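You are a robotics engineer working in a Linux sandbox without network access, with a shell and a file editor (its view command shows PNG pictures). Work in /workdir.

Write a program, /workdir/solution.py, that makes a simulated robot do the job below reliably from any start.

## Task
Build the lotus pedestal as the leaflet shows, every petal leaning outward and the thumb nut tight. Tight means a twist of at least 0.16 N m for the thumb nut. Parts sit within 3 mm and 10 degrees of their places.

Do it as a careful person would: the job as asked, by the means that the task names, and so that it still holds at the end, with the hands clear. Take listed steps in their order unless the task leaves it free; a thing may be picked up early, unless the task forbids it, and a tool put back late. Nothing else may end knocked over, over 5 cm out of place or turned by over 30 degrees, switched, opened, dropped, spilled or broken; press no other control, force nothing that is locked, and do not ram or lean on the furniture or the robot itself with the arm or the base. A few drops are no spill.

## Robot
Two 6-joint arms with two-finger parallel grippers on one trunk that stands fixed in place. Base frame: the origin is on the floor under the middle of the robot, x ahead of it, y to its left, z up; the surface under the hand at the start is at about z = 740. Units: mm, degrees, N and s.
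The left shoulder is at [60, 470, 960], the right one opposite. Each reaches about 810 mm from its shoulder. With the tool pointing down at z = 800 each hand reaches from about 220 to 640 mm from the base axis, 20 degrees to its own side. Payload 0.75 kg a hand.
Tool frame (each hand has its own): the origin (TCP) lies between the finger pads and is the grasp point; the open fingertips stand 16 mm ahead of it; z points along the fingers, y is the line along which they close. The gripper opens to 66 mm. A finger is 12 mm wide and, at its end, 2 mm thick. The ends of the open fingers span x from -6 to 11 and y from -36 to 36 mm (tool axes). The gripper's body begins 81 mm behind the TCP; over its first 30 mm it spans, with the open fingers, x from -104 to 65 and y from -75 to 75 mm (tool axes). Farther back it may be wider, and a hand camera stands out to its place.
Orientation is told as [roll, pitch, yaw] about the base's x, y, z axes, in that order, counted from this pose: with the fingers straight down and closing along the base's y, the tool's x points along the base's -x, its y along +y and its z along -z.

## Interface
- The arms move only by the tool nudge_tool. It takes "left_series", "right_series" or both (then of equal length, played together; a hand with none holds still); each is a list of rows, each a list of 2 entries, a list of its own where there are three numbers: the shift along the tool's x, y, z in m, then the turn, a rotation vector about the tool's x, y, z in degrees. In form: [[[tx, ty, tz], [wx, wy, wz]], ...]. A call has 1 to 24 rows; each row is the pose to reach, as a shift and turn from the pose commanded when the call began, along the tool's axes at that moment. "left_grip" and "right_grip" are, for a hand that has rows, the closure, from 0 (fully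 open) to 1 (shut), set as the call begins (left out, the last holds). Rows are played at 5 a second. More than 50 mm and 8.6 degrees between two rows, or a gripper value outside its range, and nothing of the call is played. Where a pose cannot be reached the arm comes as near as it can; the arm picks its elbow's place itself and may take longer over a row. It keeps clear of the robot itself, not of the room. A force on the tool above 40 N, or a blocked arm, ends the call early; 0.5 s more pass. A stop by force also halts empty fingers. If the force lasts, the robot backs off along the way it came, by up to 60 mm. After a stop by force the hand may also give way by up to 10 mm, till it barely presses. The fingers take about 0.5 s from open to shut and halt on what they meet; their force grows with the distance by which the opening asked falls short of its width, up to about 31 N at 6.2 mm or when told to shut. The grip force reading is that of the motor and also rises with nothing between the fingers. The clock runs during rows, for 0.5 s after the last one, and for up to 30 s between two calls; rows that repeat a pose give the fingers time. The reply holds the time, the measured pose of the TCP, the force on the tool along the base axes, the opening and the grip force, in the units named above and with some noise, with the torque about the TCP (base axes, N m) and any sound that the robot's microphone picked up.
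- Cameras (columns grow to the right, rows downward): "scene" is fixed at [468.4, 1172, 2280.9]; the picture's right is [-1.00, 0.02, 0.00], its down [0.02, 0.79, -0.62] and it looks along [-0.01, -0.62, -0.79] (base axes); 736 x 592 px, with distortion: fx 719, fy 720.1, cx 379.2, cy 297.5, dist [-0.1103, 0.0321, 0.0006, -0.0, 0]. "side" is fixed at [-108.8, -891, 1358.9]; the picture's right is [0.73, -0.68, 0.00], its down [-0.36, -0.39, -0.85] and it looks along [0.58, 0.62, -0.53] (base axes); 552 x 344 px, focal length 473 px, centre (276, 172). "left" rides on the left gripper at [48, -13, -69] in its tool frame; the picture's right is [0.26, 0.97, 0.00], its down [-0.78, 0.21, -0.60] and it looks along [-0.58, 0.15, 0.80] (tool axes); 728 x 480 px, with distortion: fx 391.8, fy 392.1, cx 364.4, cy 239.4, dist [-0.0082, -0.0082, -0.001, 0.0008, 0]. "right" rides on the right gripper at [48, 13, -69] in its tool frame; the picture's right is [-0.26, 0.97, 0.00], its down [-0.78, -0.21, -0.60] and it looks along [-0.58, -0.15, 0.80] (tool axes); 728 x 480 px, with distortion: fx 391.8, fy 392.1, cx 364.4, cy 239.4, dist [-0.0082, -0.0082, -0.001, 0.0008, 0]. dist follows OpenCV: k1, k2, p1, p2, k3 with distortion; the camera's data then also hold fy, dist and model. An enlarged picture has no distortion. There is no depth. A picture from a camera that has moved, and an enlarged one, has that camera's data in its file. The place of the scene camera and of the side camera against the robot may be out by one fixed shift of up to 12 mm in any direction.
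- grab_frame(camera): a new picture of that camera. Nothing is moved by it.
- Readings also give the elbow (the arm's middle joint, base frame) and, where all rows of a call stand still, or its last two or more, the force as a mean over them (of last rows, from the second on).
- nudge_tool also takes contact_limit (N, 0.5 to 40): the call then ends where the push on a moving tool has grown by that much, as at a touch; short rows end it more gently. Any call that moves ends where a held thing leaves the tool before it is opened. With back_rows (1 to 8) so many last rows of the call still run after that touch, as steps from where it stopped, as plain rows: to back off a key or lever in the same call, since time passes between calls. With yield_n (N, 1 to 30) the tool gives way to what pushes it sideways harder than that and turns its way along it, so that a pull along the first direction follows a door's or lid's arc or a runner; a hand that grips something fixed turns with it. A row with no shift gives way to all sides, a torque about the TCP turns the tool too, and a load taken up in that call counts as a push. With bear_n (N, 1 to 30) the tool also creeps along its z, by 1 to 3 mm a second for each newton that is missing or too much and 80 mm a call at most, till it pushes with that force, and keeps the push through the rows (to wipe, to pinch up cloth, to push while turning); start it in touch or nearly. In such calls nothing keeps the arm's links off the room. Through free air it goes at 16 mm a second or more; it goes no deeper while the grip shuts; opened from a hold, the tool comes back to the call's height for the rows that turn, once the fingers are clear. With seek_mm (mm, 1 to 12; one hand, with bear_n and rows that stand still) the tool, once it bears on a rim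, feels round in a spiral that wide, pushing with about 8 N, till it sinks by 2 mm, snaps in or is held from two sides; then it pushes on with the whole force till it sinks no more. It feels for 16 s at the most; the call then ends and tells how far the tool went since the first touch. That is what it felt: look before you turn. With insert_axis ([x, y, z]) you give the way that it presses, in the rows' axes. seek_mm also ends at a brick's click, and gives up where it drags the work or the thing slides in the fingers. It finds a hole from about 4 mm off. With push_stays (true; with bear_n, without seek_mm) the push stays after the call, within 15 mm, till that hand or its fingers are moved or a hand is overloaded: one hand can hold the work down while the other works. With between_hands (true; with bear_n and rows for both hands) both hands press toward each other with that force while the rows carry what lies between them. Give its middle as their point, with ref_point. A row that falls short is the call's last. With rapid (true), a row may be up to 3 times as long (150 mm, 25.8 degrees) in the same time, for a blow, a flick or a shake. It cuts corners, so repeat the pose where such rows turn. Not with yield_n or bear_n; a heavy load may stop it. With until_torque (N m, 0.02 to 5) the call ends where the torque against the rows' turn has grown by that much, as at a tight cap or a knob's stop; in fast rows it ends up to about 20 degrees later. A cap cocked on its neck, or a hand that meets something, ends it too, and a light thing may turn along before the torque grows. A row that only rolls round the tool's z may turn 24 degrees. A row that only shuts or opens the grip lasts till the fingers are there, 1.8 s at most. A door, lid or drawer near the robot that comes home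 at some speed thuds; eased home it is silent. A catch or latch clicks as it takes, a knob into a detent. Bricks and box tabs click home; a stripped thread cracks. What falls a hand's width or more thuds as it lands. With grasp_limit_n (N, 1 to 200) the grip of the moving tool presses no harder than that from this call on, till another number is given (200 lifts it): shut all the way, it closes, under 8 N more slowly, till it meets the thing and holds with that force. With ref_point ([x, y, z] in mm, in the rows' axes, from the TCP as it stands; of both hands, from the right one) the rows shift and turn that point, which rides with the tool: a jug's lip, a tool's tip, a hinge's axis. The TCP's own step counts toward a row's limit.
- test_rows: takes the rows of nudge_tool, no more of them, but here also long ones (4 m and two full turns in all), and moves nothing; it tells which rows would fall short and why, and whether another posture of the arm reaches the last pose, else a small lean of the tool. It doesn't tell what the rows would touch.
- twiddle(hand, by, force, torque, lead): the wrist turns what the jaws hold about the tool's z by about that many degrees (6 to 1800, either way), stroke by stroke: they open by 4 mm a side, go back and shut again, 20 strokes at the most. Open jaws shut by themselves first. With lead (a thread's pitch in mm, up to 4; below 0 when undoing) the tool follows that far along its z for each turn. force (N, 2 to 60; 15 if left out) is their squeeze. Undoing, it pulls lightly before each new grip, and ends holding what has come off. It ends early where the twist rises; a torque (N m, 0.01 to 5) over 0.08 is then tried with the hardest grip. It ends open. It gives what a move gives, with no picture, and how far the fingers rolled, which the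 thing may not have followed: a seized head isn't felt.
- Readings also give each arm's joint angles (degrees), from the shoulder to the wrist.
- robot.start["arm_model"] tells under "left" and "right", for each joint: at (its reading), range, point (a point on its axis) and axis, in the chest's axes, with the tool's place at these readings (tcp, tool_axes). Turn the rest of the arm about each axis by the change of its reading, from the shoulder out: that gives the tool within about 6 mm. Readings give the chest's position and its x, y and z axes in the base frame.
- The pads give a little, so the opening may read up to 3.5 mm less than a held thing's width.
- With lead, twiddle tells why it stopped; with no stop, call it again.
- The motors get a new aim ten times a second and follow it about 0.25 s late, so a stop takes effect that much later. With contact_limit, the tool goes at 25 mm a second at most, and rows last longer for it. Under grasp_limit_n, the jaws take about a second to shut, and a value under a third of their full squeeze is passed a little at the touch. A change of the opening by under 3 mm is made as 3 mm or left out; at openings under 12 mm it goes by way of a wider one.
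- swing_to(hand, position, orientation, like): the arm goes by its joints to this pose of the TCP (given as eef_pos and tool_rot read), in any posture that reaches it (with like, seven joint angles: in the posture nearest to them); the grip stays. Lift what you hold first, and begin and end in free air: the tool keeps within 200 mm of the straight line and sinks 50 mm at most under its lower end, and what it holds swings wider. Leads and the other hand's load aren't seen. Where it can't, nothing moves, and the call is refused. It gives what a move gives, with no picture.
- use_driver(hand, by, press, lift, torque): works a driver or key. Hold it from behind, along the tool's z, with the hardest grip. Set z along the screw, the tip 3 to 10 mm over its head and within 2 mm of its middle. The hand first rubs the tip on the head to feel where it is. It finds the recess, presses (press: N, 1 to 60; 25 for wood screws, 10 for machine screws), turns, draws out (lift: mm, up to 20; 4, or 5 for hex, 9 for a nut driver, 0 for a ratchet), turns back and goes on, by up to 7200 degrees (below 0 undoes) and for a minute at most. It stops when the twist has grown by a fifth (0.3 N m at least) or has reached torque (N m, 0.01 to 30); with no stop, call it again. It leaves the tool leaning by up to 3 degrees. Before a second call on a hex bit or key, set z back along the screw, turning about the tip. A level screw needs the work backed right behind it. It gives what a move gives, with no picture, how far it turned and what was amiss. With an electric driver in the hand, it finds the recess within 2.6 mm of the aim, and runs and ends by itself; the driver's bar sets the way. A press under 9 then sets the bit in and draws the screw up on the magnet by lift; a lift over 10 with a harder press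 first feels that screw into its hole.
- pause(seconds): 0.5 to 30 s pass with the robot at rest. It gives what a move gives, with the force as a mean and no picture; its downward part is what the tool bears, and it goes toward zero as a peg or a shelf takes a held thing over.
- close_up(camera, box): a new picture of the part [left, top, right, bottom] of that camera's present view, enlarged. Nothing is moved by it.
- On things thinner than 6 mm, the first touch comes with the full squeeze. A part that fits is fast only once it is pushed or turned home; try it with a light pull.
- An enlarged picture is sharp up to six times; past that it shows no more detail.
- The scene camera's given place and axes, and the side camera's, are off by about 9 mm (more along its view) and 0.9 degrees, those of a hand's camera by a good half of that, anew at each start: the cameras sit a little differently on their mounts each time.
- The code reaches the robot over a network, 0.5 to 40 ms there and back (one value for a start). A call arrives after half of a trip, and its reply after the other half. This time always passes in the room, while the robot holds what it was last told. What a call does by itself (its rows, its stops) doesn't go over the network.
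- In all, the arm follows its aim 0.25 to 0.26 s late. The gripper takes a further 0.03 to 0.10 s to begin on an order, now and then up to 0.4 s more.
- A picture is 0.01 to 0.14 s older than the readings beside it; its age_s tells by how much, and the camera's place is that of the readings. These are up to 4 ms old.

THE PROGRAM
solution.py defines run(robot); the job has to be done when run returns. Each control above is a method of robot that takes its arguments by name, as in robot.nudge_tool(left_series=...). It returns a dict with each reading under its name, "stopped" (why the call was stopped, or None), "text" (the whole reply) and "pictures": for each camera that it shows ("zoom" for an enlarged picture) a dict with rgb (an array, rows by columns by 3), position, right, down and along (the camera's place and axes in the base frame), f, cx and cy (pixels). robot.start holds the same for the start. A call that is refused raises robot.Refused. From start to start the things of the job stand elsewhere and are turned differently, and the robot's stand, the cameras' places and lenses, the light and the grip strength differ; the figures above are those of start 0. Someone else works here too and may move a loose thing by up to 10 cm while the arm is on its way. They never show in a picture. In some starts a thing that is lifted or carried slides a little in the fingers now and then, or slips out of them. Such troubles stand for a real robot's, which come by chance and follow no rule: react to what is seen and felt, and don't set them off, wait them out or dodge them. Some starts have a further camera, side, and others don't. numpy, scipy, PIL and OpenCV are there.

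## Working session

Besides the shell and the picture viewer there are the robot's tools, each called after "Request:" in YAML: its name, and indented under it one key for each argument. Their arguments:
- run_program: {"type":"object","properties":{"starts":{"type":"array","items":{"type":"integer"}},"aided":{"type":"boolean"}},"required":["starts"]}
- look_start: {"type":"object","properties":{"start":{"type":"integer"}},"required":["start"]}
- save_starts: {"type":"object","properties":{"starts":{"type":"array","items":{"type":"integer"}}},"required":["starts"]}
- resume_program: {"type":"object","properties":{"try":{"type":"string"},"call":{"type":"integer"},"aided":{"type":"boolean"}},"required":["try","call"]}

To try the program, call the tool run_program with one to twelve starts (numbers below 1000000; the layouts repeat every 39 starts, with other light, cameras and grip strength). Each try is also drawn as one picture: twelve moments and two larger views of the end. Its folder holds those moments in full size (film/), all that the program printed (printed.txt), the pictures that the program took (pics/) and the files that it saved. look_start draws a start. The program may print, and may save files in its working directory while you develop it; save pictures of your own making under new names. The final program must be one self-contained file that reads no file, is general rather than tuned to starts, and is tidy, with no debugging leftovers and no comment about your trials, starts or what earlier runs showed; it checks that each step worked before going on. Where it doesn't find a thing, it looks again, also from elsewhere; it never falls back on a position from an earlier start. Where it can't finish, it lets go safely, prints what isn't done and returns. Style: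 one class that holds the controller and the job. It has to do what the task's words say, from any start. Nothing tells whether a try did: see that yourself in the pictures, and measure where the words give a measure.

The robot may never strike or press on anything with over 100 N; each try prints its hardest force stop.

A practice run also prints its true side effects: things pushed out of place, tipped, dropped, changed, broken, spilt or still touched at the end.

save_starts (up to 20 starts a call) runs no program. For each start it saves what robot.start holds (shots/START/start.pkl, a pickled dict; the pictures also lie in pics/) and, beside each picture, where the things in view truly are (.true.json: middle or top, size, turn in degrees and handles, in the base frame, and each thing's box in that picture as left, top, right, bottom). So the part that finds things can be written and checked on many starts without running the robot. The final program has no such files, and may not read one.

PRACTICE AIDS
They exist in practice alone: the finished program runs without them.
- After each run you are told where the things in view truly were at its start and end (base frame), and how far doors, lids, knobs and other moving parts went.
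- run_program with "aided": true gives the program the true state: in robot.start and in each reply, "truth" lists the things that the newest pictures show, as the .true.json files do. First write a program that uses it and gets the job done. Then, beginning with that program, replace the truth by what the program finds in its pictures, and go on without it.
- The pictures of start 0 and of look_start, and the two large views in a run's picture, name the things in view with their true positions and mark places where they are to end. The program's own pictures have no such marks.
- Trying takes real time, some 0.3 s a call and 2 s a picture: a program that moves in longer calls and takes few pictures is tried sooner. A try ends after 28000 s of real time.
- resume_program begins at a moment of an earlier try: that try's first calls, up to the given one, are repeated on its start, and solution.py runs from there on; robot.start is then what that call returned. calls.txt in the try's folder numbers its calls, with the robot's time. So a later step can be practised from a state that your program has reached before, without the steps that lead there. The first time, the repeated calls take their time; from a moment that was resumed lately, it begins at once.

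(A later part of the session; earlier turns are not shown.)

```bash
cd /workdir; cat src/a_geom.py src/b_mesh.py src/c_parts.py
```

```text
"""Builds the lotus pedestal with two arms and their hand cameras."""
from types import SimpleNamespace as Record

import cv2
import numpy as np

cv2.setNumThreads(1)

X, Y, Z = np.eye(3)
TABLE = 740.0


def need(condition, trouble):
    """Breaks off the present step unless the condition holds."""
    if not condition:
        raise RuntimeError(trouble)
    return condition


# ---------------------------------------------------------------- geometry
# Poses are 4 x 4 matrices. Lengths are in mm and angles in degrees.

def norm(v):
    return float(np.linalg.norm(v))


def unit(v):
    return np.asarray(v, float) / norm(v)


def cross(a, b):
    return np.array([a[1] * b[2] - a[2] * b[1], a[2] * b[0] - a[0] * b[2], a[0] * b[1] - a[1] * b[0]])


def wrap(angle, period=360.0):
    return (angle + period / 2) % period - period / 2


def bearing(v):
    return float(np.degrees(np.arctan2(v[1], v[0])))


def heading(angle, rise=0.0):
    angle, rise = np.radians([angle, rise])
    return np.array([np.cos(angle) * np.cos(rise), np.sin(angle) * np.cos(rise), np.sin(rise)])


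def angle_between(a, b):
    return float(np.degrees(np.arccos(np.clip(unit(a) @ unit(b), -1, 1))))


def shift(v):
    pose = np.eye(4)
    pose[:3, 3] = v
    return pose


def turn(rotation_vector):
    pose = np.eye(4)
    pose[:3, :3] = cv2.Rodrigues(np.radians(np.asarray(rotation_vector, float)))[0]
    return pose


def turn_of(pose):
    """The rotation vector of a pose."""
    r = pose[:3, :3]
    axis = np.array([r[2, 1] - r[1, 2], r[0, 2] - r[2, 0], r[1, 0] - r[0, 1]]) / 2
    sine, cosine = norm(axis), (np.trace(r) - 1) / 2
    if cosine < -0.99:
        return np.degrees(cv2.Rodrigues(r)[0].ravel())
    return np.degrees(axis * (np.arctan2(sine, cosine) / sine if sine > 1e-9 else 1.0))


def inverse(pose):
    back = np.eye(4)
    back[:3, :3] = pose[:3, :3].T
    back[:3, 3] = -pose[:3, :3].T @ pose[:3, 3]
    return back


def carry(pose, points):
    """Points of the pose's own frame, told in the outer frame."""
    return np.asarray(points, float) @ pose[:3, :3].T + pose[:3, 3]


def frame(origin, z_axis, x_hint):
    pose = shift(origin)
    pose[:3, 2] = unit(z_axis)
    pose[:3, 1] = unit(cross(z_axis, x_hint))
    pose[:3, 0] = cross(pose[:3, 1], pose[:3, 2])
    return pose


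def moved(pose, step):
    """The pose shifted by step[:3] and turned about its own origin by step[3:]."""
    new = turn(step[3:]) @ pose
    new[:3, 3] = pose[:3, 3] + step[:3]
    return new


def step_between(a, b):
    """The step for which moved(a, step) is b."""
    return np.r_[b[:3, 3] - a[:3, 3], turn_of(b @ inverse(a))]


def upright(origin, yaw=0.0):
    return shift(origin) @ turn(Z * yaw)


def between(a, b, part):
    return moved(a, step_between(a, b) * part)


def subdivided(route, step):
    """The route, with as many points between its own that none lies more than step from the next."""
    parts = [np.linspace(a, b, 2 + int(np.abs((b - a) / step).max()))[1:] for a, b in zip(route, route[1:])]
    return np.vstack([route[:1], *parts])


def least_squares(misfit, guess, rounds=4):
    """The values near guess for which the vector misfit(values) is shortest."""
    values = np.array(guess, float)
    for _ in range(rounds):
        here = misfit(values)
        rates = np.array([misfit(values + step) - here for step in np.eye(len(values)) * 1e-3]).T / 1e-3
        values -= np.linalg.lstsq(rates, here, rcond=None)[0]
    return values


# ---------------------------------------------------------------- meshes

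def loft(rings, closed=False):
    """Vertices and triangles of a skin over counter-clockwise rings, from the bottom up.

    A closed skin returns to its first ring, which leaves a bore; else both ends get a lid.
    """
    rings = np.asarray(rings, float)
    count, n = rings.shape[:2]
    k = np.arange(n)
    faces = []
    for i in range(count if closed else count - 1):
        a, b = i * n + k, i * n + (k + 1) % n
        c, d = (i + 1) % count * n + (k + 1) % n, (i + 1) % count * n + k
        faces += [np.c_[a, b, c], np.c_[a, c, d]]
    points = rings.reshape(-1, 3)
    if not closed:
        points = np.vstack([points, rings[0].mean(0), rings[-1].mean(0)])
        top = (count - 1) * n
        faces += [np.c_[(k + 1) % n, k, np.full(n, count * n)],
                  np.c_[top + k, top + (k + 1) % n, np.full(n, count * n + 1)]]
    return points, np.vstack(faces)


def circle(radius, z, n=36, scallop=0.0):
    """A ring of n points; scallop is the relative depth of twelve notches."""
    angle = np.arange(n) * 2 * np.pi / n
    aside = wrap(np.degrees(angle), 30) / 15
    radius = radius * (1 - scallop * (0.7 * aside ** 2 + 0.3 * aside ** 4))
    return np.c_[radius * np.cos(angle), radius * np.sin(angle), np.full(n, z)]


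def hexagon(across_flats, z, n=6):
    """A hexagon with a flat toward x, as a ring of n points."""
    angle = np.arange(n) * 360.0 / n + (30.0 if n == 6 else 0.0)
    radius = across_flats / 2 / np.cos(np.radians(wrap(angle, 60)))
    return np.c_[radius * np.cos(np.radians(angle)), radius * np.sin(np.radians(angle)), np.full(n, z)]


def rectangle(x, y, z):
    """A ring with the ranges x and y; a single number is a width about zero."""
    x, y = (sorted(span) if np.ndim(span) else (-span / 2, span / 2) for span in (x, y))
    return np.array([[x[0], y[0], z], [x[1], y[0], z], [x[1], y[1], z], [x[0], y[1], z]], float)


def block(x, y, z):
    return loft([rectangle(x, y, level) for level in z])


def turned_part(profile, n=36):
    """A round part with a bore, from its (radius, z) or (radius, z, scallop) corners."""
    return loft([circle(radius, z, n, *rest) for radius, z, *rest in profile], closed=True)


def mouth(corners):
    """A flat four-sided mark: the mouth of a slot."""
    return corners, np.array([[0, 1, 2], [0, 2, 3]])


def face_normals(points, faces):
    a, b, c = points[faces.T]
    normals = np.cross(b - a, c - a)
    return normals / np.maximum(np.linalg.norm(normals, axis=1), 1e-9)[:, None]


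def make_shape(*pieces, crease=55.0):
    """A mesh with its edges; those that bend by more than crease show as lines."""
    offsets = np.cumsum([0] + [len(points) for points, _ in pieces])
    points = np.vstack([points for points, _ in pieces])
    faces = np.vstack([faces + k for (_, faces), k in zip(pieces, offsets)])
    normals = face_normals(points, faces)
    sides = {pair: index for index, (i, j, k) in enumerate(faces.tolist()) for pair in ((i, j), (j, k), (k, i))}
    rows = np.array([(i, j, face, sides.get((j, i), face)) for (i, j), face in sides.items()
                     if i < j or (j, i) not in sides])
    bend = (normals[rows[:, 2]] * normals[rows[:, 3]]).sum(1)
    return Record(points=points, faces=faces, normals=normals, levels=(normals * points[faces[:, 0]]).sum(1),
                  edges=rows[:, :2], beside=rows[:, 2:],
                  sharp=(bend < np.cos(np.radians(crease))) | (rows[:, 2] == rows[:, 3]))


def joined(bodies):
    """One shape made of several (shape, pose) bodies."""
    parts = []
    for shape, pose in bodies:
        points, faces = (sum(len(part[k]) for part in parts) for k in (0, 1))
        normals = shape.normals @ pose[:3, :3].T
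        parts.append((carry(pose, shape.points), shape.faces + points, normals, shape.levels + normals @ pose[:3, 3],
                      shape.edges + points, shape.beside + faces, shape.sharp))
    fields = "points", "faces", "normals", "levels", "edges", "beside", "sharp"
    return Record(**dict(zip(fields, map(np.concatenate, zip(*parts)))))


def shown_edges(shape, eye):
    """The edges that face the eye, and which are rims; a rim runs with the body on its left."""
    front = (shape.normals @ eye > shape.levels)[shape.beside]
    rim = front[:, 0] != front[:, 1]
    shown = rim | (shape.sharp & front[:, 0])
    return np.where(front[:, :1], shape.edges, shape.edges[:, ::-1])[shown], rim[shown]


def make_solid(*pieces, spacing=7.0):
    """Convex pieces for clearance checks: their planes, and points along their edges."""
    planes, dots = [], []
    for points, faces in pieces:
        normals = []
        for normal in face_normals(points, faces):
            if norm(normal) > 0.5 and all(normal @ other < 0.985 for other in normals):
                normals.append(normal)
        planes.append(np.c_[normals, -(points @ np.transpose(normals)).max(0)])
        mesh = make_shape((points, faces), crease=10)
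        for a, b in points[mesh.edges[mesh.sharp]]:
            dots.append(np.linspace(a, b, int(np.ceil(norm(b - a) / spacing)) + 1))
    dots = np.vstack(dots)
    dots = dots[np.unique(np.round(dots / (0.4 * spacing)), axis=0, return_index=True)[1]]
    middle = (dots.max(0) + dots.min(0)) / 2
    return Record(planes=np.vstack(planes), firsts=np.cumsum([0] + [len(p) for p in planes[:-1]]), dots=dots,
                  middle=middle, radius=np.linalg.norm(dots - middle, axis=1).max())


def distances(solid, pose, points):
    """About how far each point lies outside the solid."""
    local = carry(inverse(pose), points)
    heights = solid.planes[:, :3] @ local.T + solid.planes[:, 3:]
    return np.maximum.reduceat(heights, solid.firsts).min(0)


def gap_between(first, second, enough=40.0):
    """The gap between two (solid, pose) bodies, up to enough."""
    gap = enough
    middles = [carry(pose, solid.middle) for solid, pose in (first, second)]
    if norm(middles[0] - middles[1]) < first[0].radius + second[0].radius + enough:
        for (solid, pose), (other, other_pose), middle in zip((first, second), (second, first), middles):
            dots = carry(other_pose, other.dots)
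            dots = dots[((dots - middle) ** 2).sum(1) < (solid.radius + enough) ** 2]
            if len(dots):
                gap = min(gap, distances(solid, pose, dots).min())
    return float(gap)


# ---------------------------------------------------------------- the parts

def redness(colours):
    return np.clip((colours[..., 0] / (colours[..., 1] + 4) - 1.15) / 0.25, 0, 1)


def warmth(colours):
    """Pale wood and brass: warmer than the green table, yet not red."""
    red, green, blue = np.moveaxis(colours + 4, -1, 0)
    return (np.clip((red / green - 0.93) / 0.08, 0, 1) * np.clip((1.9 - red / green) / 0.3, 0, 1)
            * np.clip((red / blue - 0.95) / 0.15, 0, 1))


def not_green(colours):
    return np.clip(((colours[..., 0] + 4) / (colours[..., 1] + 4) - 0.9) / 0.1, 0, 1)


def drabness(colours):
    return not_green(colours) * np.clip((1.75 - (colours[..., 0] + 4) / (colours[..., 2] + 4)) / 0.25, 0, 1)


def greenness(colours):
    return (1 - not_green(colours)) * np.clip(((colours[..., 1] + 4) / (colours[..., 2] + 4) - 1.0) / 0.04, 0, 1)


def prism(radius, low, high):
    return loft([circle(radius, low, 12), circle(radius, high, 12)])


def make_base():
    post = loft([hexagon(16, 26), hexagon(16, 183), hexagon(8, 191.5)])
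    foot = loft([hexagon(149, 0), hexagon(149, 10.5), hexagon(124.4, 10.5), hexagon(124.4, 26)])
    stud = loft([circle(3, 191.5, 12), circle(3, 208, 12), circle(2, 209, 12)])
    return Record(name="base", shape=make_shape(foot, post, stud), tint=not_green, count=1, period=60,
                  solid=make_solid(loft([hexagon(149, 0), hexagon(149, 10.5), hexagon(124.4, 26)]), post,
                                   prism(3, 191, 209)))


def make_round(name, side, tint, mesh, hull, grip, period=0):
    """hull lists (radius, top) steps from the bottom up; grip is its width and the fingertips' height."""
    lows = [0] + [top for _, top in hull]
    return Record(name=name, side=side, tint=tint, shape=make_shape(*mesh, crease=62), count=1, period=period,
                  solid=make_solid(*[prism(radius, low, top) for (radius, top), low in zip(hull, lows)]),
                  radius=max(radius for radius, _ in hull), height=lows[-1], grip=grip)


def make_ring(name, side, tint, radius, hub, height, slot_radius, slot_width, slot_yaw):
    """A petal ring; its x is toward a flat of its bore, and a slot's x points outward."""
    slots = [turn(Z * (slot_yaw + 60 * k)) @ shift([slot_radius, 0, 14]) for k in range(6)]
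    body = loft([circle(radius - 6, 0), circle(radius, 5), circle(radius, 14), circle(hub, 14),
                 circle(hub, height), hexagon(16.6, height, 36), hexagon(16.6, 0, 36)], closed=True)
    mouths = [mouth(carry(slot, rectangle(6.5, slot_width, 0.02))) for slot in slots]
    ring = make_round(name, side, tint, [body, *mouths], [(radius, 14), (hub, height)], (2 * hub, 17), 60)
    ring.slots = slots
    return ring


def make_petal(name, side, tint, ring, lean, length, tenon, offset, half_widths, keel):
    """Its origin is under its shoulder, z is along its tenon and it leans toward x.

    In the blade's frame z runs to the tip, x out of the back, and the origin is where it is widest.
    """
    stations = np.array([-0.02, 0.1, 0.2, 0.31, 0.42, 0.54, 0.66, 0.78, 0.89, 1.0]) * length
    depths = 1.2 + keel * np.array([0.12, 0.62, 0.82, 0.95, 1.0, 0.96, 0.82, 0.6, 0.32, 0.0])
    blade = shift(Z * 4.3) @ turn(Y * lean) @ shift([offset, 0, stations[4]])
    rings = []
    for z, width, depth in zip(stations - stations[4], half_widths, depths):
        hollow, flank = 0.35 * (depth - 1.2) - 1.2, depth - 0.2 * (depth - 1.2)
        rings.append(carry(blade, [[-1.2, width, z], [hollow, 0, z], [-1.2, -width, z], [1.2, -width, z],
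                                   [flank, -width / 2, z], [depth, 0, z], [flank, width / 2, z], [1.2, width, z]]))
    shoulder = block(8.2, tenon + 5, (0, 4.3))
    peg = loft([rectangle(3.4, tenon - 2.4, -10.5), rectangle(5.8, tenon, -8.1), rectangle(5.8, tenon, 0)])
    return Record(name=name, side=side, tint=tint, count=6, ring=ring, lean=lean, blade=blade,
                  outline=(stations - stations[4], half_widths), keel=1.2 + keel, thickness=2.4 + 0.65 * keel,
                  shape=make_shape(loft(rings), shoulder, peg),
                  solid=make_solid(loft(rings), shoulder, peg, spacing=5))


def make_rack(name, width, pitch, slot_width):
    """A plank with slots, in which petals stand leaning toward the robot."""
    slots = [upright([x, y, 17.5], 180) for x in (-22.2, 47.8) for y in (-pitch, 0, pitch)]
    plank = block(124, width, (0, 17.5))
    mouths = [mouth(carry(slot, rectangle(6.5, slot_width, 0.02))) for slot in slots]
    return Record(name=name, tint=warmth, count=1, slots=slots, height=17.5, shape=make_shape(plank, *mouths),
                  solid=make_solid(plank, spacing=12))


BASE = make_base()
SKIRT = make_round("petal skirt", 1, redness, [turned_part(
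    [(55.8, 0, 0.11), (55.8, 4, 0.11), (42, 15, 0.11), (28, 19, 0.11), (24, 19), (24, 30), (9.6, 30), (9.6, 0)], 72)],
    [(56, 9), (48, 19), (24, 30)], (48, 21), 30)
BEAD = make_round("ribbed bead", 1, drabness, [turned_part(
    [(18, 0), (25, 4.6), (26.7, 11), (25, 17.4), (18, 22), (9.6, 22), (9.6, 0)])], [(27, 22)], (53, 6.5))
PLATE = make_round("flower plate", -1, warmth, [turned_part(
    [(35, 0, 0.14), (45, 4, 0.14), (45, 6, 0.14), (20, 6), (20, 17), (9.6, 17), (9.6, 0)], 72)],
    [(45, 6), (20, 17)], (40, 8.5), 30)
WIDE_RING = make_ring("wide petal ring", -1, redness, 46, 17, 28, 36, 13.6, 0)
NARROW_RING = make_ring("narrow petal ring", 1, warmth, 30, 14, 26, 23, 11.6, 30)
COLLAR = make_round("stamen collar", -1, warmth, [turned_part(
    [(15, 0), (16.9, 2), (16.9, 10), (15.8, 11.3), (13, 12), (9.6, 12), (9.6, 0)])], [(17, 12)], (33.8, 3))
POD = make_round("seed pod", -1, redness, [turned_part(
    [(16.8, 0), (22.5, 8), (26.8, 16), (28.2, 24), (29, 30.8), (28, 32), (9.6, 32), (9.6, 0)])],
    [(23, 9), (29, 32)], (58, 22))
NUT = make_round("thumb nut", -1, warmth, [turned_part(
    [(8.9, 0), (8.9, 4), (13.1, 4), (14, 5.6), (14, 14.4), (13.1, 16), (3.3, 16), (3.3, 0)])],
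    [(9, 4), (14, 16)], (28, 6))
LARGE_PETAL = make_petal("large petal", 1, redness, WIDE_RING, 32.5, 65.2, 13.0, 3.05,
                         [9.2, 18.1, 23.1, 26.1, 27.3, 26.7, 23.4, 16.8, 8.5, 0.6], 6.2)
SMALL_PETAL = make_petal("small petal", -1, warmth, NARROW_RING, 29.5, 53.0, 10.9, 3.2,
                         [6.8, 12.0, 15.1, 17.0, 17.9, 17.4, 15.3, 11.1, 5.6, 0.5], 4.2)
LOOSE = [SKIRT, BEAD, PLATE, WIDE_RING, NARROW_RING, COLLAR, POD, NUT, LARGE_PETAL, SMALL_PETAL]
STACK = [SKIRT, BEAD, PLATE, WIDE_RING, NARROW_RING, COLLAR, POD, NUT]
LEVELS = dict(zip([kind.name for kind in STACK], np.cumsum([26] + [kind.height for kind in STACK])))
POST_TOP, TENON = 209.0, 10.5
PETALS = [LARGE_PETAL, SMALL_PETAL]
STEPS = [SKIRT, BEAD, PLATE, WIDE_RING, LARGE_PETAL, NARROW_RING, COLLAR, SMALL_PETAL, POD, NUT]
RACKS = [make_rack("large rack", 194, 81, 13.6), make_rack("small rack", 156, 62, 11.6)]
LEAFLET_STAND = loft([rectangle((0, 191), 423, 0), rectangle((148, 150), 423, 255)])
LEAFLET = Record(name="leaflet", tint=not_green, count=1, shape=make_shape(LEAFLET_STAND),
                 solid=make_solid(LEAFLET_STAND, spacing=14))
WALL_SOLID = make_solid(block((0, 300), 2400, (-200, 900)), spacing=600)
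PLATFORM_SOLID = make_solid(block((-300, 177), 1220, (700, 864)), spacing=40)


def make_finger(sign, margin=0.0):
    """The finger on the side of sign * y, with its tip's inner face at y = 0."""
    sections = [(-78, -17, 19, 7.5, 26.5), (-50, -26, 31, 6.8, 25.5), (-35, -20.5, 22, 5.3, 22), (16, -1.5, 9.3, 0, 1.8)]
    return loft([rectangle((x0 - margin, x1 + margin), (sign * (y0 - margin), sign * (y1 + margin)),
                           z + margin * (z > 0)) for z, x0, x1, y0, y1 in sections])


def placed(pose, mesh):
    return carry(pose, mesh[0]), mesh[1]


def camera_mount(side):
    return frame([48, -13 * side, -68.5], [-0.577, 0.154 * side, 0.802], [0.258 * side, 0.966, 0])


def make_palm(side):
    """The rail, the wrist, the bracket, and the cameras on both sides."""
    return [block((-18, 22), 150, (-99, -77)), block((-26, 24), 52, (-215, -99)), block((-64, -26), 30, (-130, -105)),
            placed(shift([-82.3, 0, -106]) @ turn(Y * 25), block(42, 42, (-23, 0))),
            placed(camera_mount(side), block(18, 18, (-24, -4)))]


FINGER_COVERS = {sign: make_shape(make_finger(sign, 1.2)) for sign in (1, -1)}
FINGER_SOLIDS = {sign: make_solid(make_finger(sign), spacing=5) for sign in (1, -1)}
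PALM_COVERS = {side: make_shape(*make_palm(side)) for side in (1, -1)}
PALM_SOLIDS = {side: make_solid(*make_palm(side), spacing=12) for side in (1, -1)}
FOREARM_SOLID = make_solid(block(64, 70, (-30, 330)), spacing=25)


# ---------------------------------------------------------------- grasps
# A grasp's hold is the part's pose in the tool's frame.

TIP = np.array([3.9, 0.0, 16.0])
STAND_OFF = 48.0
PATIENCE = 24
STROKE = 155.0
TIGHT = 0.25


def hub_hold(width_and_height, azimuth, tilt, flip=0):
    """An upright round part held from that azimuth, the tool leaning toward it by tilt."""
    tool = frame([0, 0, 0], -heading(azimuth, 90 - tilt), heading(azimuth, -tilt)) @ turn(Z * flip)
    sine = np.sin(np.radians(tilt))
    tip = Z * (width_and_height[1] + 5.4 * sine) - heading(azimuth) * 4.5 * sine
    return inverse(shift(tip - tool[:3, :3] @ TIP) @ tool)


def rim_width(kind, skew):
    """How wide a petal is for fingertips that close across it at that skew."""
    along = np.linspace(kind.outline[0][0], kind.outline[0][-1], 60)
    rim = np.c_[along - 1, np.interp(along, *kind.outline)]
    across, aside = rim @ heading(90 - skew)[:2], rim @ heading(-skew)[:2]
    across_too, aside_too = rim * [1, -1] @ heading(90 - skew)[:2], rim * [1, -1] @ heading(-skew)[:2]
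    return across[np.abs(aside) < 7].max() - across_too[np.abs(aside_too) < 7].min()


def rim_hold(kind, skew, tilt, flip, depth):
    """A petal held by its two rims from its inner side, the fingertips that deep beyond them."""
    tool = turn(X * skew) @ frame([0, 0, 0], X, -Z) @ turn(Y * tilt) @ turn(Z * flip)
    corner = TIP + X * 5.4 * np.clip(tool[0, 0] / 0.35, -1, 1)
    lowest = tool[0, :3] @ (TIP - corner) + 5.4 * abs(tool[0, 0])
    return inverse(kind.blade @ shift(np.array([depth - lowest, 0, 1]) - tool[:3, :3] @ corner) @ tool)


def face_hold(kind, swing, flip):
    """A petal held by its two faces from its tip's side, the tool swung aside in the blade's plane."""
    tool = turn(X * swing) @ frame([0, 0, 0], -Z, Y) @ turn(Z * flip)
    pinch = np.array([kind.keel - kind.thickness / 2, 0, -3])
    return inverse(kind.blade @ shift(pinch - tool[:3, :3] @ TIP) @ tool)


def hub_grasps(kind, tilt, flip):
    """The nut is held on the tool's own axis, about which it will be turned."""
    centring = shift(-X * TIP[0] * (kind is NUT and tilt == 0))
    return [Record(hold=centring @ hub_hold(kind.grip, azimuth, tilt, flip), width=kind.grip[0], spare=7,
                   style=(tilt, flip), cost=0.0, by_faces=False) for azimuth in range(0, 360, 10)]


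def rim_grasps(kind):
    widths = {skew: rim_width(kind, skew) for skew in (0, 15, -15, 30, -30, 45, -45, 57, -57)}
    slimness = kind.outline[0][-1] / widths[0]
    return [Record(hold=rim_hold(kind, skew, tilt, flip, depth), width=width, spare=spare, style=(skew, tilt, flip),
                   cost=2.2 * (slimness * skew / 40) ** 2 + (tilt / 50) ** 2 + 0.4 * extra + 0.5 * (spare < 5),
                   by_faces=False)
            for skew, width in widths.items() for tilt in (0, 15, -15, 28, -28, 40, -40, 50, -50) for flip in (0, 180)
            for extra, depth in enumerate((kind.keel - 0.8, 3.8)) for spare in (6, 3.5)]


def face_grasps(kind):
    return [Record(hold=face_hold(kind, swing, flip), width=kind.thickness, spare=9, style=(swing, flip),
                   cost=(swing / 30) ** 2, by_faces=True)
            for swing in (0, 12, -12, 24, -24) for flip in (0, 180)]
```

```bash
cd /workdir; cat src/d_vision.py src/e_arm.py
```

```text
# ---------------------------------------------------------------- pictures

def make_view(picture):
    """A picture without distortion, with the camera pose that the robot reports for it."""
    rgb, f = np.ascontiguousarray(picture["rgb"]), picture["f"]
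    if "dist" in picture:
        lens = np.array([[f, 0, picture["cx"]], [0, picture["fy"], picture["cy"]], [0, 0, 1]])
        plain = lens.copy()
        plain[1, 1] = f
        rgb = cv2.undistort(rgb, lens, np.array(picture["dist"], float), None, plain)
    pose = frame(picture["position"], picture["along"], picture["right"])
    return Record(smooth=cv2.GaussianBlur(rgb.astype(np.float32), (0, 0), 1.0), f=f, pose=pose, reported=pose,
                  middle=np.array([picture["cx"], picture["cy"]]), size=np.array(rgb.shape[1::-1]),
                  covers=[], slopes=None)


def project(view, points):
    local = carry(inverse(view.pose), points)
    return view.middle + view.f * local[..., :2] / np.maximum(local[..., 2:], 1.0)


def on_level(view, pixels, height):
    """Where the rays through these pixels meet a level plane."""
    pixels = np.asarray(pixels, float)
    rays = np.concatenate([(pixels - view.middle) / view.f, np.ones_like(pixels[..., :1])], -1)
    rays = rays @ view.pose[:3, :3].T
    eye = view.pose[:3, 3]
    return eye + rays * (height - eye[2]) / np.minimum(rays[..., 2:], -1e-3)


def inside(view, pixels, margin=2):
    return ((pixels > margin) & (pixels < view.size - 1 - margin)).all(-1)


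def hidden(view, points, bodies):
    """Which points lie behind any of the (shape, pose) bodies."""
    eye = view.pose[:3, 3]
    rays = (points - eye).astype(np.float32)
    limit = 1 + 0.35 / np.linalg.norm(rays, axis=1)[:, None]
    covered = np.zeros(len(points), bool)
    pixels = project(view, points)
    for shape, pose in bodies:
        corners = carry(pose, shape.points)
        flat = project(view, corners)
        near = ~covered & ((pixels >= flat.min(0)) & (pixels <= flat.max(0))).all(1)
        if not near.any():
            continue
        faces = shape.faces[shape.normals @ carry(inverse(pose), eye) > shape.levels]
        a, b, c = (corners - eye)[faces.T].transpose(0, 2, 1)
        duals = cross(b, c), cross(c, a), cross(a, b)
        volume = np.minimum((duals[0] * a).sum(0), -1e-9)
        u, v, w = (rays[near] @ (dual / volume).astype(np.float32) for dual in duals)
        covered[near] = ((np.minimum(np.minimum(u, v), w) >= 0) & (u + v + w > limit[near])).any(1)
    return covered


def edge_points(view, shape, pose, others=(), most=260):
    """Points on the shape's visible edges, with their pixels and outward normals there."""
    edges, rim = shown_edges(shape, carry(inverse(pose), view.pose[:3, 3]))
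    corners = carry(pose, shape.points)
    keep = ((corners - view.pose[:3, 3]) @ view.pose[:3, 2] > 8)[edges].all(1)
    edges, rim = edges[keep], rim[keep]
    flat = project(view, corners)
    run = flat[edges[:, 1]] - flat[edges[:, 0]]
    length = np.maximum(np.linalg.norm(run, axis=1), 1e-6)
    counted = np.minimum(length, view.size[0])
    whole = counted.sum() + 1e-6
    counted *= ((flat[edges].max(1) > 0) & (flat[edges].min(1) < view.size)).all(1)
    total = np.cumsum(counted)
    spacing = max(3.0, counted.sum() / (2 * most))
    marks = np.arange(1.0, counted.sum(), spacing)
    index = np.searchsorted(total, marks)
    part = (1 - (total[index] - marks) / counted[index])[:, None]
    points = corners[edges[index, 0]] * (1 - part) + corners[edges[index, 1]] * part
    pixels = project(view, points)
    keep = inside(view, pixels)
    keep[keep] = ~hidden(view, points[keep], [*view.covers, *others, (shape, pose)])
    index = index[keep]
    normals = np.c_[-run[index, 1], run[index, 0]] / length[index, None]
    return Record(points=points[keep], pixels=pixels[keep], normals=normals, rim=rim[index],
                  length=len(index) * spacing, share=len(index) * spacing / whole,
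                  edges=edges[index], part=part[keep])


def edges_across(view, marks, reach, tint=None):
    """Offsets and weights of the likeliest edges that cross each mark's normal.

    With a tint, a rim counts less where what lies inside it has another colour.
    """
    steps = np.arange(-reach, reach + 1)
    line = marks.pixels[:, None] + marks.normals[:, None] * np.arange(-reach - 4, reach + 5)[None, :, None]
    along = (marks.normals[:, ::-1] * [1, -1])[:, None]
    colours = sum(cv2.remap(view.smooth, (line + along * k).astype(np.float32), None, cv2.INTER_LINEAR,
                            borderMode=cv2.BORDER_REPLICATE) for k in (-2, 0, 2)) / 3
    slope = colours[:, 2:] - colours[:, :-2]
    hue = slope - colours[:, 1:-1] * (slope.sum(2) / (colours[:, 1:-1].sum(2) + 30))[..., None]
    size = np.sqrt((slope ** 2).sum(2) + 4 * (hue ** 2).sum(2))
    left, here, right = size[:, 2:-4], size[:, 3:-3], size[:, 4:-2]
    contrast = here / (colours[:, 4:-4].mean(2) + 25)
    weight = np.where((here >= left) & (here > right), np.clip((contrast - 0.04) / 0.2, 0, 1), 0)
    weight = weight * np.sqrt(here / (cv2.dilate(here, np.ones((1, 9), np.uint8)) + 1e-6))
    if tint is not None:
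        inner, outer = tint(colours[:, 1:-7]), tint(colours[:, 7:-1])
        weight = np.where(marks.rim[:, None], weight * (0.1 + 0.9 * inner) * (1 - 0.3 * outer), weight)
    offset = steps + (right - left) / np.maximum(4 * here - 2 * (left + right), 1e-6)
    best = np.argsort(-weight * np.exp(-(steps / reach) ** 2), axis=1)[:, :4]
    return np.take_along_axis(offset, best, 1), np.take_along_axis(weight, best, 1)


def pixel_rates(view, marks, origin):
    """Pixels along the marks' normals for each mm and degree of a step about origin."""
    local = carry(inverse(view.pose), marks.points)
    pull = np.c_[marks.normals, -(marks.normals * local[:, :2]).sum(1) / local[:, 2]] * view.f / local[:, 2:]
    pull = pull @ view.pose[:3, :3].T
    return np.c_[pull, np.radians(cross((marks.points - origin).T, pull.T).T)]


def oriented_edges(view):
    """For eight directions: how near each place is to an edge that faces that way (half size)."""
    logs = np.log(cv2.resize(view.smooth, None, fx=0.5, fy=0.5, interpolation=cv2.INTER_AREA) + 25)
    layers = np.dstack([logs.mean(2), 2 * (logs[..., 0] - logs[..., 1]), logs[..., 1] - logs[..., 2]])
    dx, dy = (cv2.Sobel(layers, cv2.CV_32F, *order, scale=0.25) for order in ((1, 0), (0, 1)))
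    sizes = [np.sqrt(((dx * np.float32(np.cos(a)) + dy * np.float32(np.sin(a))) ** 2).sum(2))
             for a in np.arange(8) * np.pi / 8]
    maps = []
    for k in range(8):
        clear = np.clip((sizes[k] - 1.5 * sizes[(k + 4) % 8] - 0.03) / 0.2, 0, 1)
        wide = cv2.GaussianBlur(cv2.dilate(clear, np.ones((3, 3), np.uint8)), (0, 0), 1.2)
        maps.append(np.pad(wide - cv2.blur(wide, (21, 21)) / 2, 81))
    return maps


def slide(view, shape, pose, reach, others=(), level=False):
    """The pose, moved by up to reach mm to where its edges match best, and that match.

    It moves across the line of sight or, with level, at its own height.
    """
    marks = edge_points(view, shape, pose, others, most=110)
    if len(marks.points) < 12:
        return pose, 0.0
    if view.slopes is None:
        view.slopes = oriented_edges(view)
    middle = marks.points.mean(0)
    scale = view.f / carry(inverse(view.pose), middle)[2]
    r = int(np.clip(reach * scale / 2, 2, 80))
    kinds = np.round(np.arctan2(marks.normals[:, 1], marks.normals[:, 0]) * 8 / np.pi).astype(int) % 8
    score = np.zeros((2 * r + 1, 2 * r + 1), np.float32)
    for (column, row), k in zip(((marks.pixels + 0.5) / 2).astype(int) + 81, kinds):
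        score += view.slopes[k][row - r:row + r + 1, column - r:column + r + 1]
    row, column = np.unravel_index(score.argmax(), score.shape)
    pixels = np.array([column - r, row - r]) * 2
    way = view.pose[:3, :2] @ (pixels / scale)
    if level:
        way = on_level(view, project(view, middle) + pixels, middle[2]) - middle
    return shift(way) @ pose, float(score.max() / len(kinds))


def fit(view, shape, pose, slack, others=(), tint=None, reaches=(16, 8, 4), expected=None):
    """Draws the shape's edges onto the picture's: the pose, and the share of edges that bear it out.

    slack is how far the pose may be from the expected one: six standard deviations (mm and
    degrees along the base axes), or their covariance.
    """
    expected = pose if expected is None else expected
    slack = np.asarray(slack, float)
    prior = np.linalg.inv(np.diag(slack ** 2) if slack.ndim == 1 else slack)
    for reach in reaches:
        marks = edge_points(view, shape, pose, others, most=260 if reach < 6 else 150)
        count = len(marks.points)
        if count < 12:
            return Record(pose=pose, support=0.0, count=count, length=0.0, share=0.0, spread=np.linalg.inv(prior))
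        offsets, weights = edges_across(view, marks, reach, tint)
        rates = pixel_rates(view, marks, pose[:3, 3])
        drift, step = step_between(expected, pose), np.zeros(6)
        for sigma in np.geomspace(reach / 2, max(reach / 7, 0.7), 7):
            miss = offsets - (rates @ step)[:, None]
            belief = weights * np.exp(-0.5 * (miss / sigma) ** 2)
            belief /= belief.sum(1, keepdims=True) + 0.15
            trust = min(1.0, 100 / count) / max(sigma, 1.0) ** 2
            stiffness = trust * (rates.T * belief.sum(1)) @ rates + prior
            step += np.linalg.solve(stiffness, trust * rates.T @ (belief * miss).sum(1) - prior @ (drift + step))
        pose = moved(pose, step)
    miss = offsets - (rates @ step)[:, None]
    allowed = max(1.2, 0.3 * view.f / norm(marks.points.mean(0) - view.pose[:3, 3]))
    hits = (np.minimum(2 * weights, 1) * np.exp(-0.5 * (miss / allowed) ** 2)).max(1)
    return Record(pose=pose, support=float(hits.mean()), count=count, length=marks.length, share=marks.share,
                  spread=np.linalg.inv(stiffness))


# ---------------------------------------------------------------- telling things apart

ON_A_LEVEL = [8, 8, 1.2, 0.6, 0.6, 12]
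ANYHOW = [8, 8, 8, 14, 14, 14]
BETWEEN_VIEWS = np.diag([1.2, 1.2, 1.2, 0.5, 0.5, 0.5]) ** 2


def is_one_of(thing, things):
    return any(thing is other for other in things)


def middle_of(thing):
    return carry(thing.pose, thing.kind.solid.middle)


def corners_of(kind, pose):
    return carry(pose, kind.shape.points)


def rested(kind, pose, level):
    """The pose, lowered or raised until the part rests on that level."""
    return shift(Z * (level - corners_of(kind, pose)[:, 2].min())) @ pose


def lies_level(thing):
    """Whether a thing lies as on a bare top: a petal on its back, any other part upright."""
    axis = -(thing.pose @ thing.kind.blade)[:3, 0] if is_one_of(thing.kind, PETALS) else thing.pose[:3, 2]
    return angle_between(axis, Z) < 3.5


def slack_of(thing):
    return [3, 3, 1.2, 0.5, 0.5, 4] if lies_level(thing) else [3, 3, 3, 5, 5, 5]


def pressing_point(thing, way):
    """Where a fingertip gets a purchase to draw a thing that way: in its bore, or on a petal's trailing side."""
    if not is_one_of(thing.kind, PETALS):
        return np.r_[middle_of(thing)[:2], corners_of(thing.kind, thing.pose)[:, 2].max()]
    blade = thing.pose @ thing.kind.blade
    if way @ blade[:3, 2] > 0.7:
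        return carry(thing.pose, [-2.9, 0, -4])
    return blade[:3, 3] - way * 0.5 * max(thing.kind.outline[1]) + Z * 0.5


def usual_attitudes(kind):
    if is_one_of(kind, PETALS):
        return [frame([0, 0, 0], heading(yaw), -Z) @ inverse(kind.blade) for yaw in range(0, 360, 15)]
    if is_one_of(kind, RACKS):
        return [turn(Z * yaw) for yaw in range(-20, 21, 4)]
    return [turn(Z * yaw) for yaw in range(0, max(kind.period, 1), 10)]


def odd_attitudes(kind):
    """How a part may lean on others or lie after a fall."""
    if is_one_of(kind, PETALS):
        tilts = [heading(way) * tilt for tilt in (25, 50, 75) for way in range(0, 360, 60 if tilt < 40 else 45)]
        return [turn(tilt) @ flat for tilt in tilts + [X * 180] for flat in usual_attitudes(kind)[::2]]
    if is_one_of(kind, RACKS):
        return []
    return [turn(X * 180) @ usual for usual in usual_attitudes(kind)] + [
        turn(heading(way) * tilt) for tilt in (25, 90, 155) for way in range(0, 360, 30)]


def fit_across(views, kind, pose, slack, others, leeway=5.0):
    """Fits a part in each view that shows it, in turn, from up to leeway mm off; then tells how well all agree."""
    for view in views:
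        sight = pose[:3, 3] - view.pose[:3, 3]
        reach = int(np.clip(leeway * view.f / norm(sight), 8, 40))
        found = fit(view, kind.shape, pose, slack, others, kind.tint, (reach, reach * 2 // 3, reach // 3 + 2, 4))
        if found.support > 0.45 and (found.share > 0.15 or found.length > 1000):
            sunk = TABLE - 2.5 - corners_of(kind, found.pose)[:, 2].min()
            pose = shift(sight * max(sunk, 0) / min(sight[2], -30)) @ found.pose
            slack, leeway = found.spread + BETWEEN_VIEWS, 4.0
    checks = [fit(view, kind.shape, pose, BETWEEN_VIEWS, others, kind.tint, (9, 4) if len(views) > 1 else (4,))
              for view in views]
    shares = np.array([check.share for check in checks]) + 1e-6
    return Record(kind=kind, pose=pose, length=checks[0].length, share=shares.max(),
                  support=float(shares ** 2 @ [check.support for check in checks] / (shares ** 2).sum()))


def best_match(views, guesses, reach, others, possible=bool, tried=5):
    """The (kind, pose, slack) guess that explains most of the edges about it, fitted."""
    slid = [(*slide(views[0], kind.shape, pose, reach or kind.solid.radius * 0.7 + 6, others, level=True), kind, slack)
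            for kind, pose, slack in guesses]
    slid.sort(key=lambda entry: -entry[1])
    chosen = [entry for index, entry in enumerate(slid)
              if sum(earlier[2] is entry[2] for earlier in slid[:index]) < tried and entry[1] > 0.45 * slid[0][1]]
    fits = [fit_across(views, kind, pose, slack, others) for pose, _, kind, slack in chosen]
    return next(filter(possible, sorted(fits, key=merit, reverse=True)), None)


def merit(found):
    return (found.support - 0.5) * np.sqrt(found.length) if found else -np.inf


def identify(views, pixel, kinds, others, possible, level=TABLE, reach=None):
    """What shows at a pixel of the first view, or None."""
    def guesses(attitudes, slack, lift):
        for kind in kinds:
            for attitude in attitudes(kind):
                pose = rested(kind, attitude, level + lift)
                middle = carry(pose, kind.solid.middle)
                yield kind, shift(on_level(views[0], pixel, middle[2]) - middle) @ pose, slack

    found = best_match(views, guesses(usual_attitudes, ON_A_LEVEL, 0), reach, others, possible)
    if found and found.support > 0.5 and is_one_of(found.kind, PETALS):
        freed = fit_across(views, found.kind, found.pose, ANYHOW, others)
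        found = freed if freed.support > found.support + 0.04 and possible(freed) else found
    if reach is None and not (found and found.support > 0.8):
        odd = best_match(views, guesses(odd_attitudes, ANYHOW, 2), reach, others, possible, tried=12)
        found = odd if odd and merit(odd) > merit(found) * 1.2 else found
    return found if found and found.support > 0.6 and found.share > 0.25 else None


def outline_of_table(views):
    """The ranges of x and y that the green top covers, along its own sides, and its yaw."""
    cells = np.dstack([*np.meshgrid(np.arange(150, 900, 3.0), np.arange(-900, 900, 3.0)), np.full((600, 250), TABLE)])
    green = np.zeros(cells.shape[:2], np.uint8)
    for view in views:
        mask = cv2.morphologyEx((greenness(view.smooth) > 0.5).astype(np.uint8), cv2.MORPH_OPEN, np.ones((7, 7)))
        green |= cv2.remap(mask, project(view, cells).astype(np.float32), None, cv2.INTER_NEAREST)
    _, labels, sizes, _ = cv2.connectedComponentsWithStats(green)
    points = cells[(labels > 0) & (sizes[labels, 4] > 2000)]
    yaw = min(np.arange(-12, 12.1, 0.25), key=lambda angle: np.ptp(np.percentile(points @ heading(angle), [0.3, 99.7])))
    return np.percentile(points @ about_z(yaw)[:, :2], [0.2, 99.8], axis=0).T, yaw


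# ---------------------------------------------------------------- arm kinematics
# side is 1 for the left arm and -1 for the right one; joints are the six that move.

UPPER_ARM, ELBOW_OFFSET, FOREARM, HAND = 305.9, 11.24, 300.0, 199.9
LOWEST = np.array([-100, -60, 19, -170, 10, -171.0])
HIGHEST = np.array([130, 67, 150, 170, 121, 171.0])


def shoulder_of(side):
    return np.array([60.0, 470.0 * side, 960.0])


def about_z(angle):
    c, s = np.cos(np.radians(angle)), np.sin(np.radians(angle))
    return np.array([[c, -s, 0], [s, c, 0], [0, 0, 1.0]])


def about_y(angle):
    c, s = np.cos(np.radians(angle)), np.sin(np.radians(angle))
    return np.array([[c, 0, s], [0, 1.0, 0], [-s, 0, c]])


def elbow_of(side, joints):
    return shoulder_of(side) + UPPER_ARM * heading(-side * joints[0], 90 - joints[1] - ELBOW_OFFSET)


def tool_of(side, joints):
    forearm = about_z(-side * joints[0]) @ about_y(joints[1] + joints[2])
    pose = np.eye(4)
    pose[:3, :3] = forearm @ about_z(-side * joints[3]) @ about_y(joints[4]) @ about_z(-side * joints[5])
    pose[:3, 3] = elbow_of(side, joints) + FOREARM * forearm[:, 2] + HAND * pose[:3, 2]
    return pose


def joints_of(side, pose):
    """The joints for a tool pose with the wrist bent forward, or None beyond the arm's length."""
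    wrist = pose[:3, 3] - HAND * pose[:3, 2] - shoulder_of(side)
    cosine = (wrist @ wrist - UPPER_ARM ** 2 - FOREARM ** 2) / (2 * UPPER_ARM * FOREARM)
    if abs(cosine) > 1:
        return None
    bend = np.arccos(cosine)
    lean = np.arctan2(norm(wrist[:2]), wrist[2]) - np.arctan2(FOREARM * np.sin(bend), UPPER_ARM + FOREARM * cosine)
    lean, bend, swing = np.degrees(lean), np.degrees(bend), bearing(wrist)
    r = (about_z(swing) @ about_y(lean + bend)).T @ pose[:3, :3]
    return np.array([-side * swing, lean - ELBOW_OFFSET, bend + ELBOW_OFFSET, -side * bearing(r[:2, 2]),
                     np.degrees(np.arccos(np.clip(r[2, 2], -1, 1))), -side * bearing([-r[2, 0], r[2, 1]])])


def reading_pose(position, rotation):
    roll, pitch, yaw = rotation
    return shift(position) @ turn(Z * yaw) @ turn(Y * pitch) @ turn(X * roll) @ turn(Y * 180)


def usual_lag(side, joints):
    """How far a command leads each joint at rest: after it moved up (row 0) and down (row 1)."""
    tool = tool_of(side, joints)
    way = heading(-side * joints[0])
    levers = [(point - shoulder_of(side)) @ way
              for point in (elbow_of(side, joints), tool[:3, 3] - HAND * tool[:3, 2], tool[:3, 3])]
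    load = np.dot(levers, [0.008, 0.0078, 0.0037])
    return np.array([[0.15, -0.04 * load, 0.15, 0.25, 0.1, 0.2],
                     [-0.18, -1.0 - 0.17 * load, -0.55, -0.22, -0.35, -0.2]])
```

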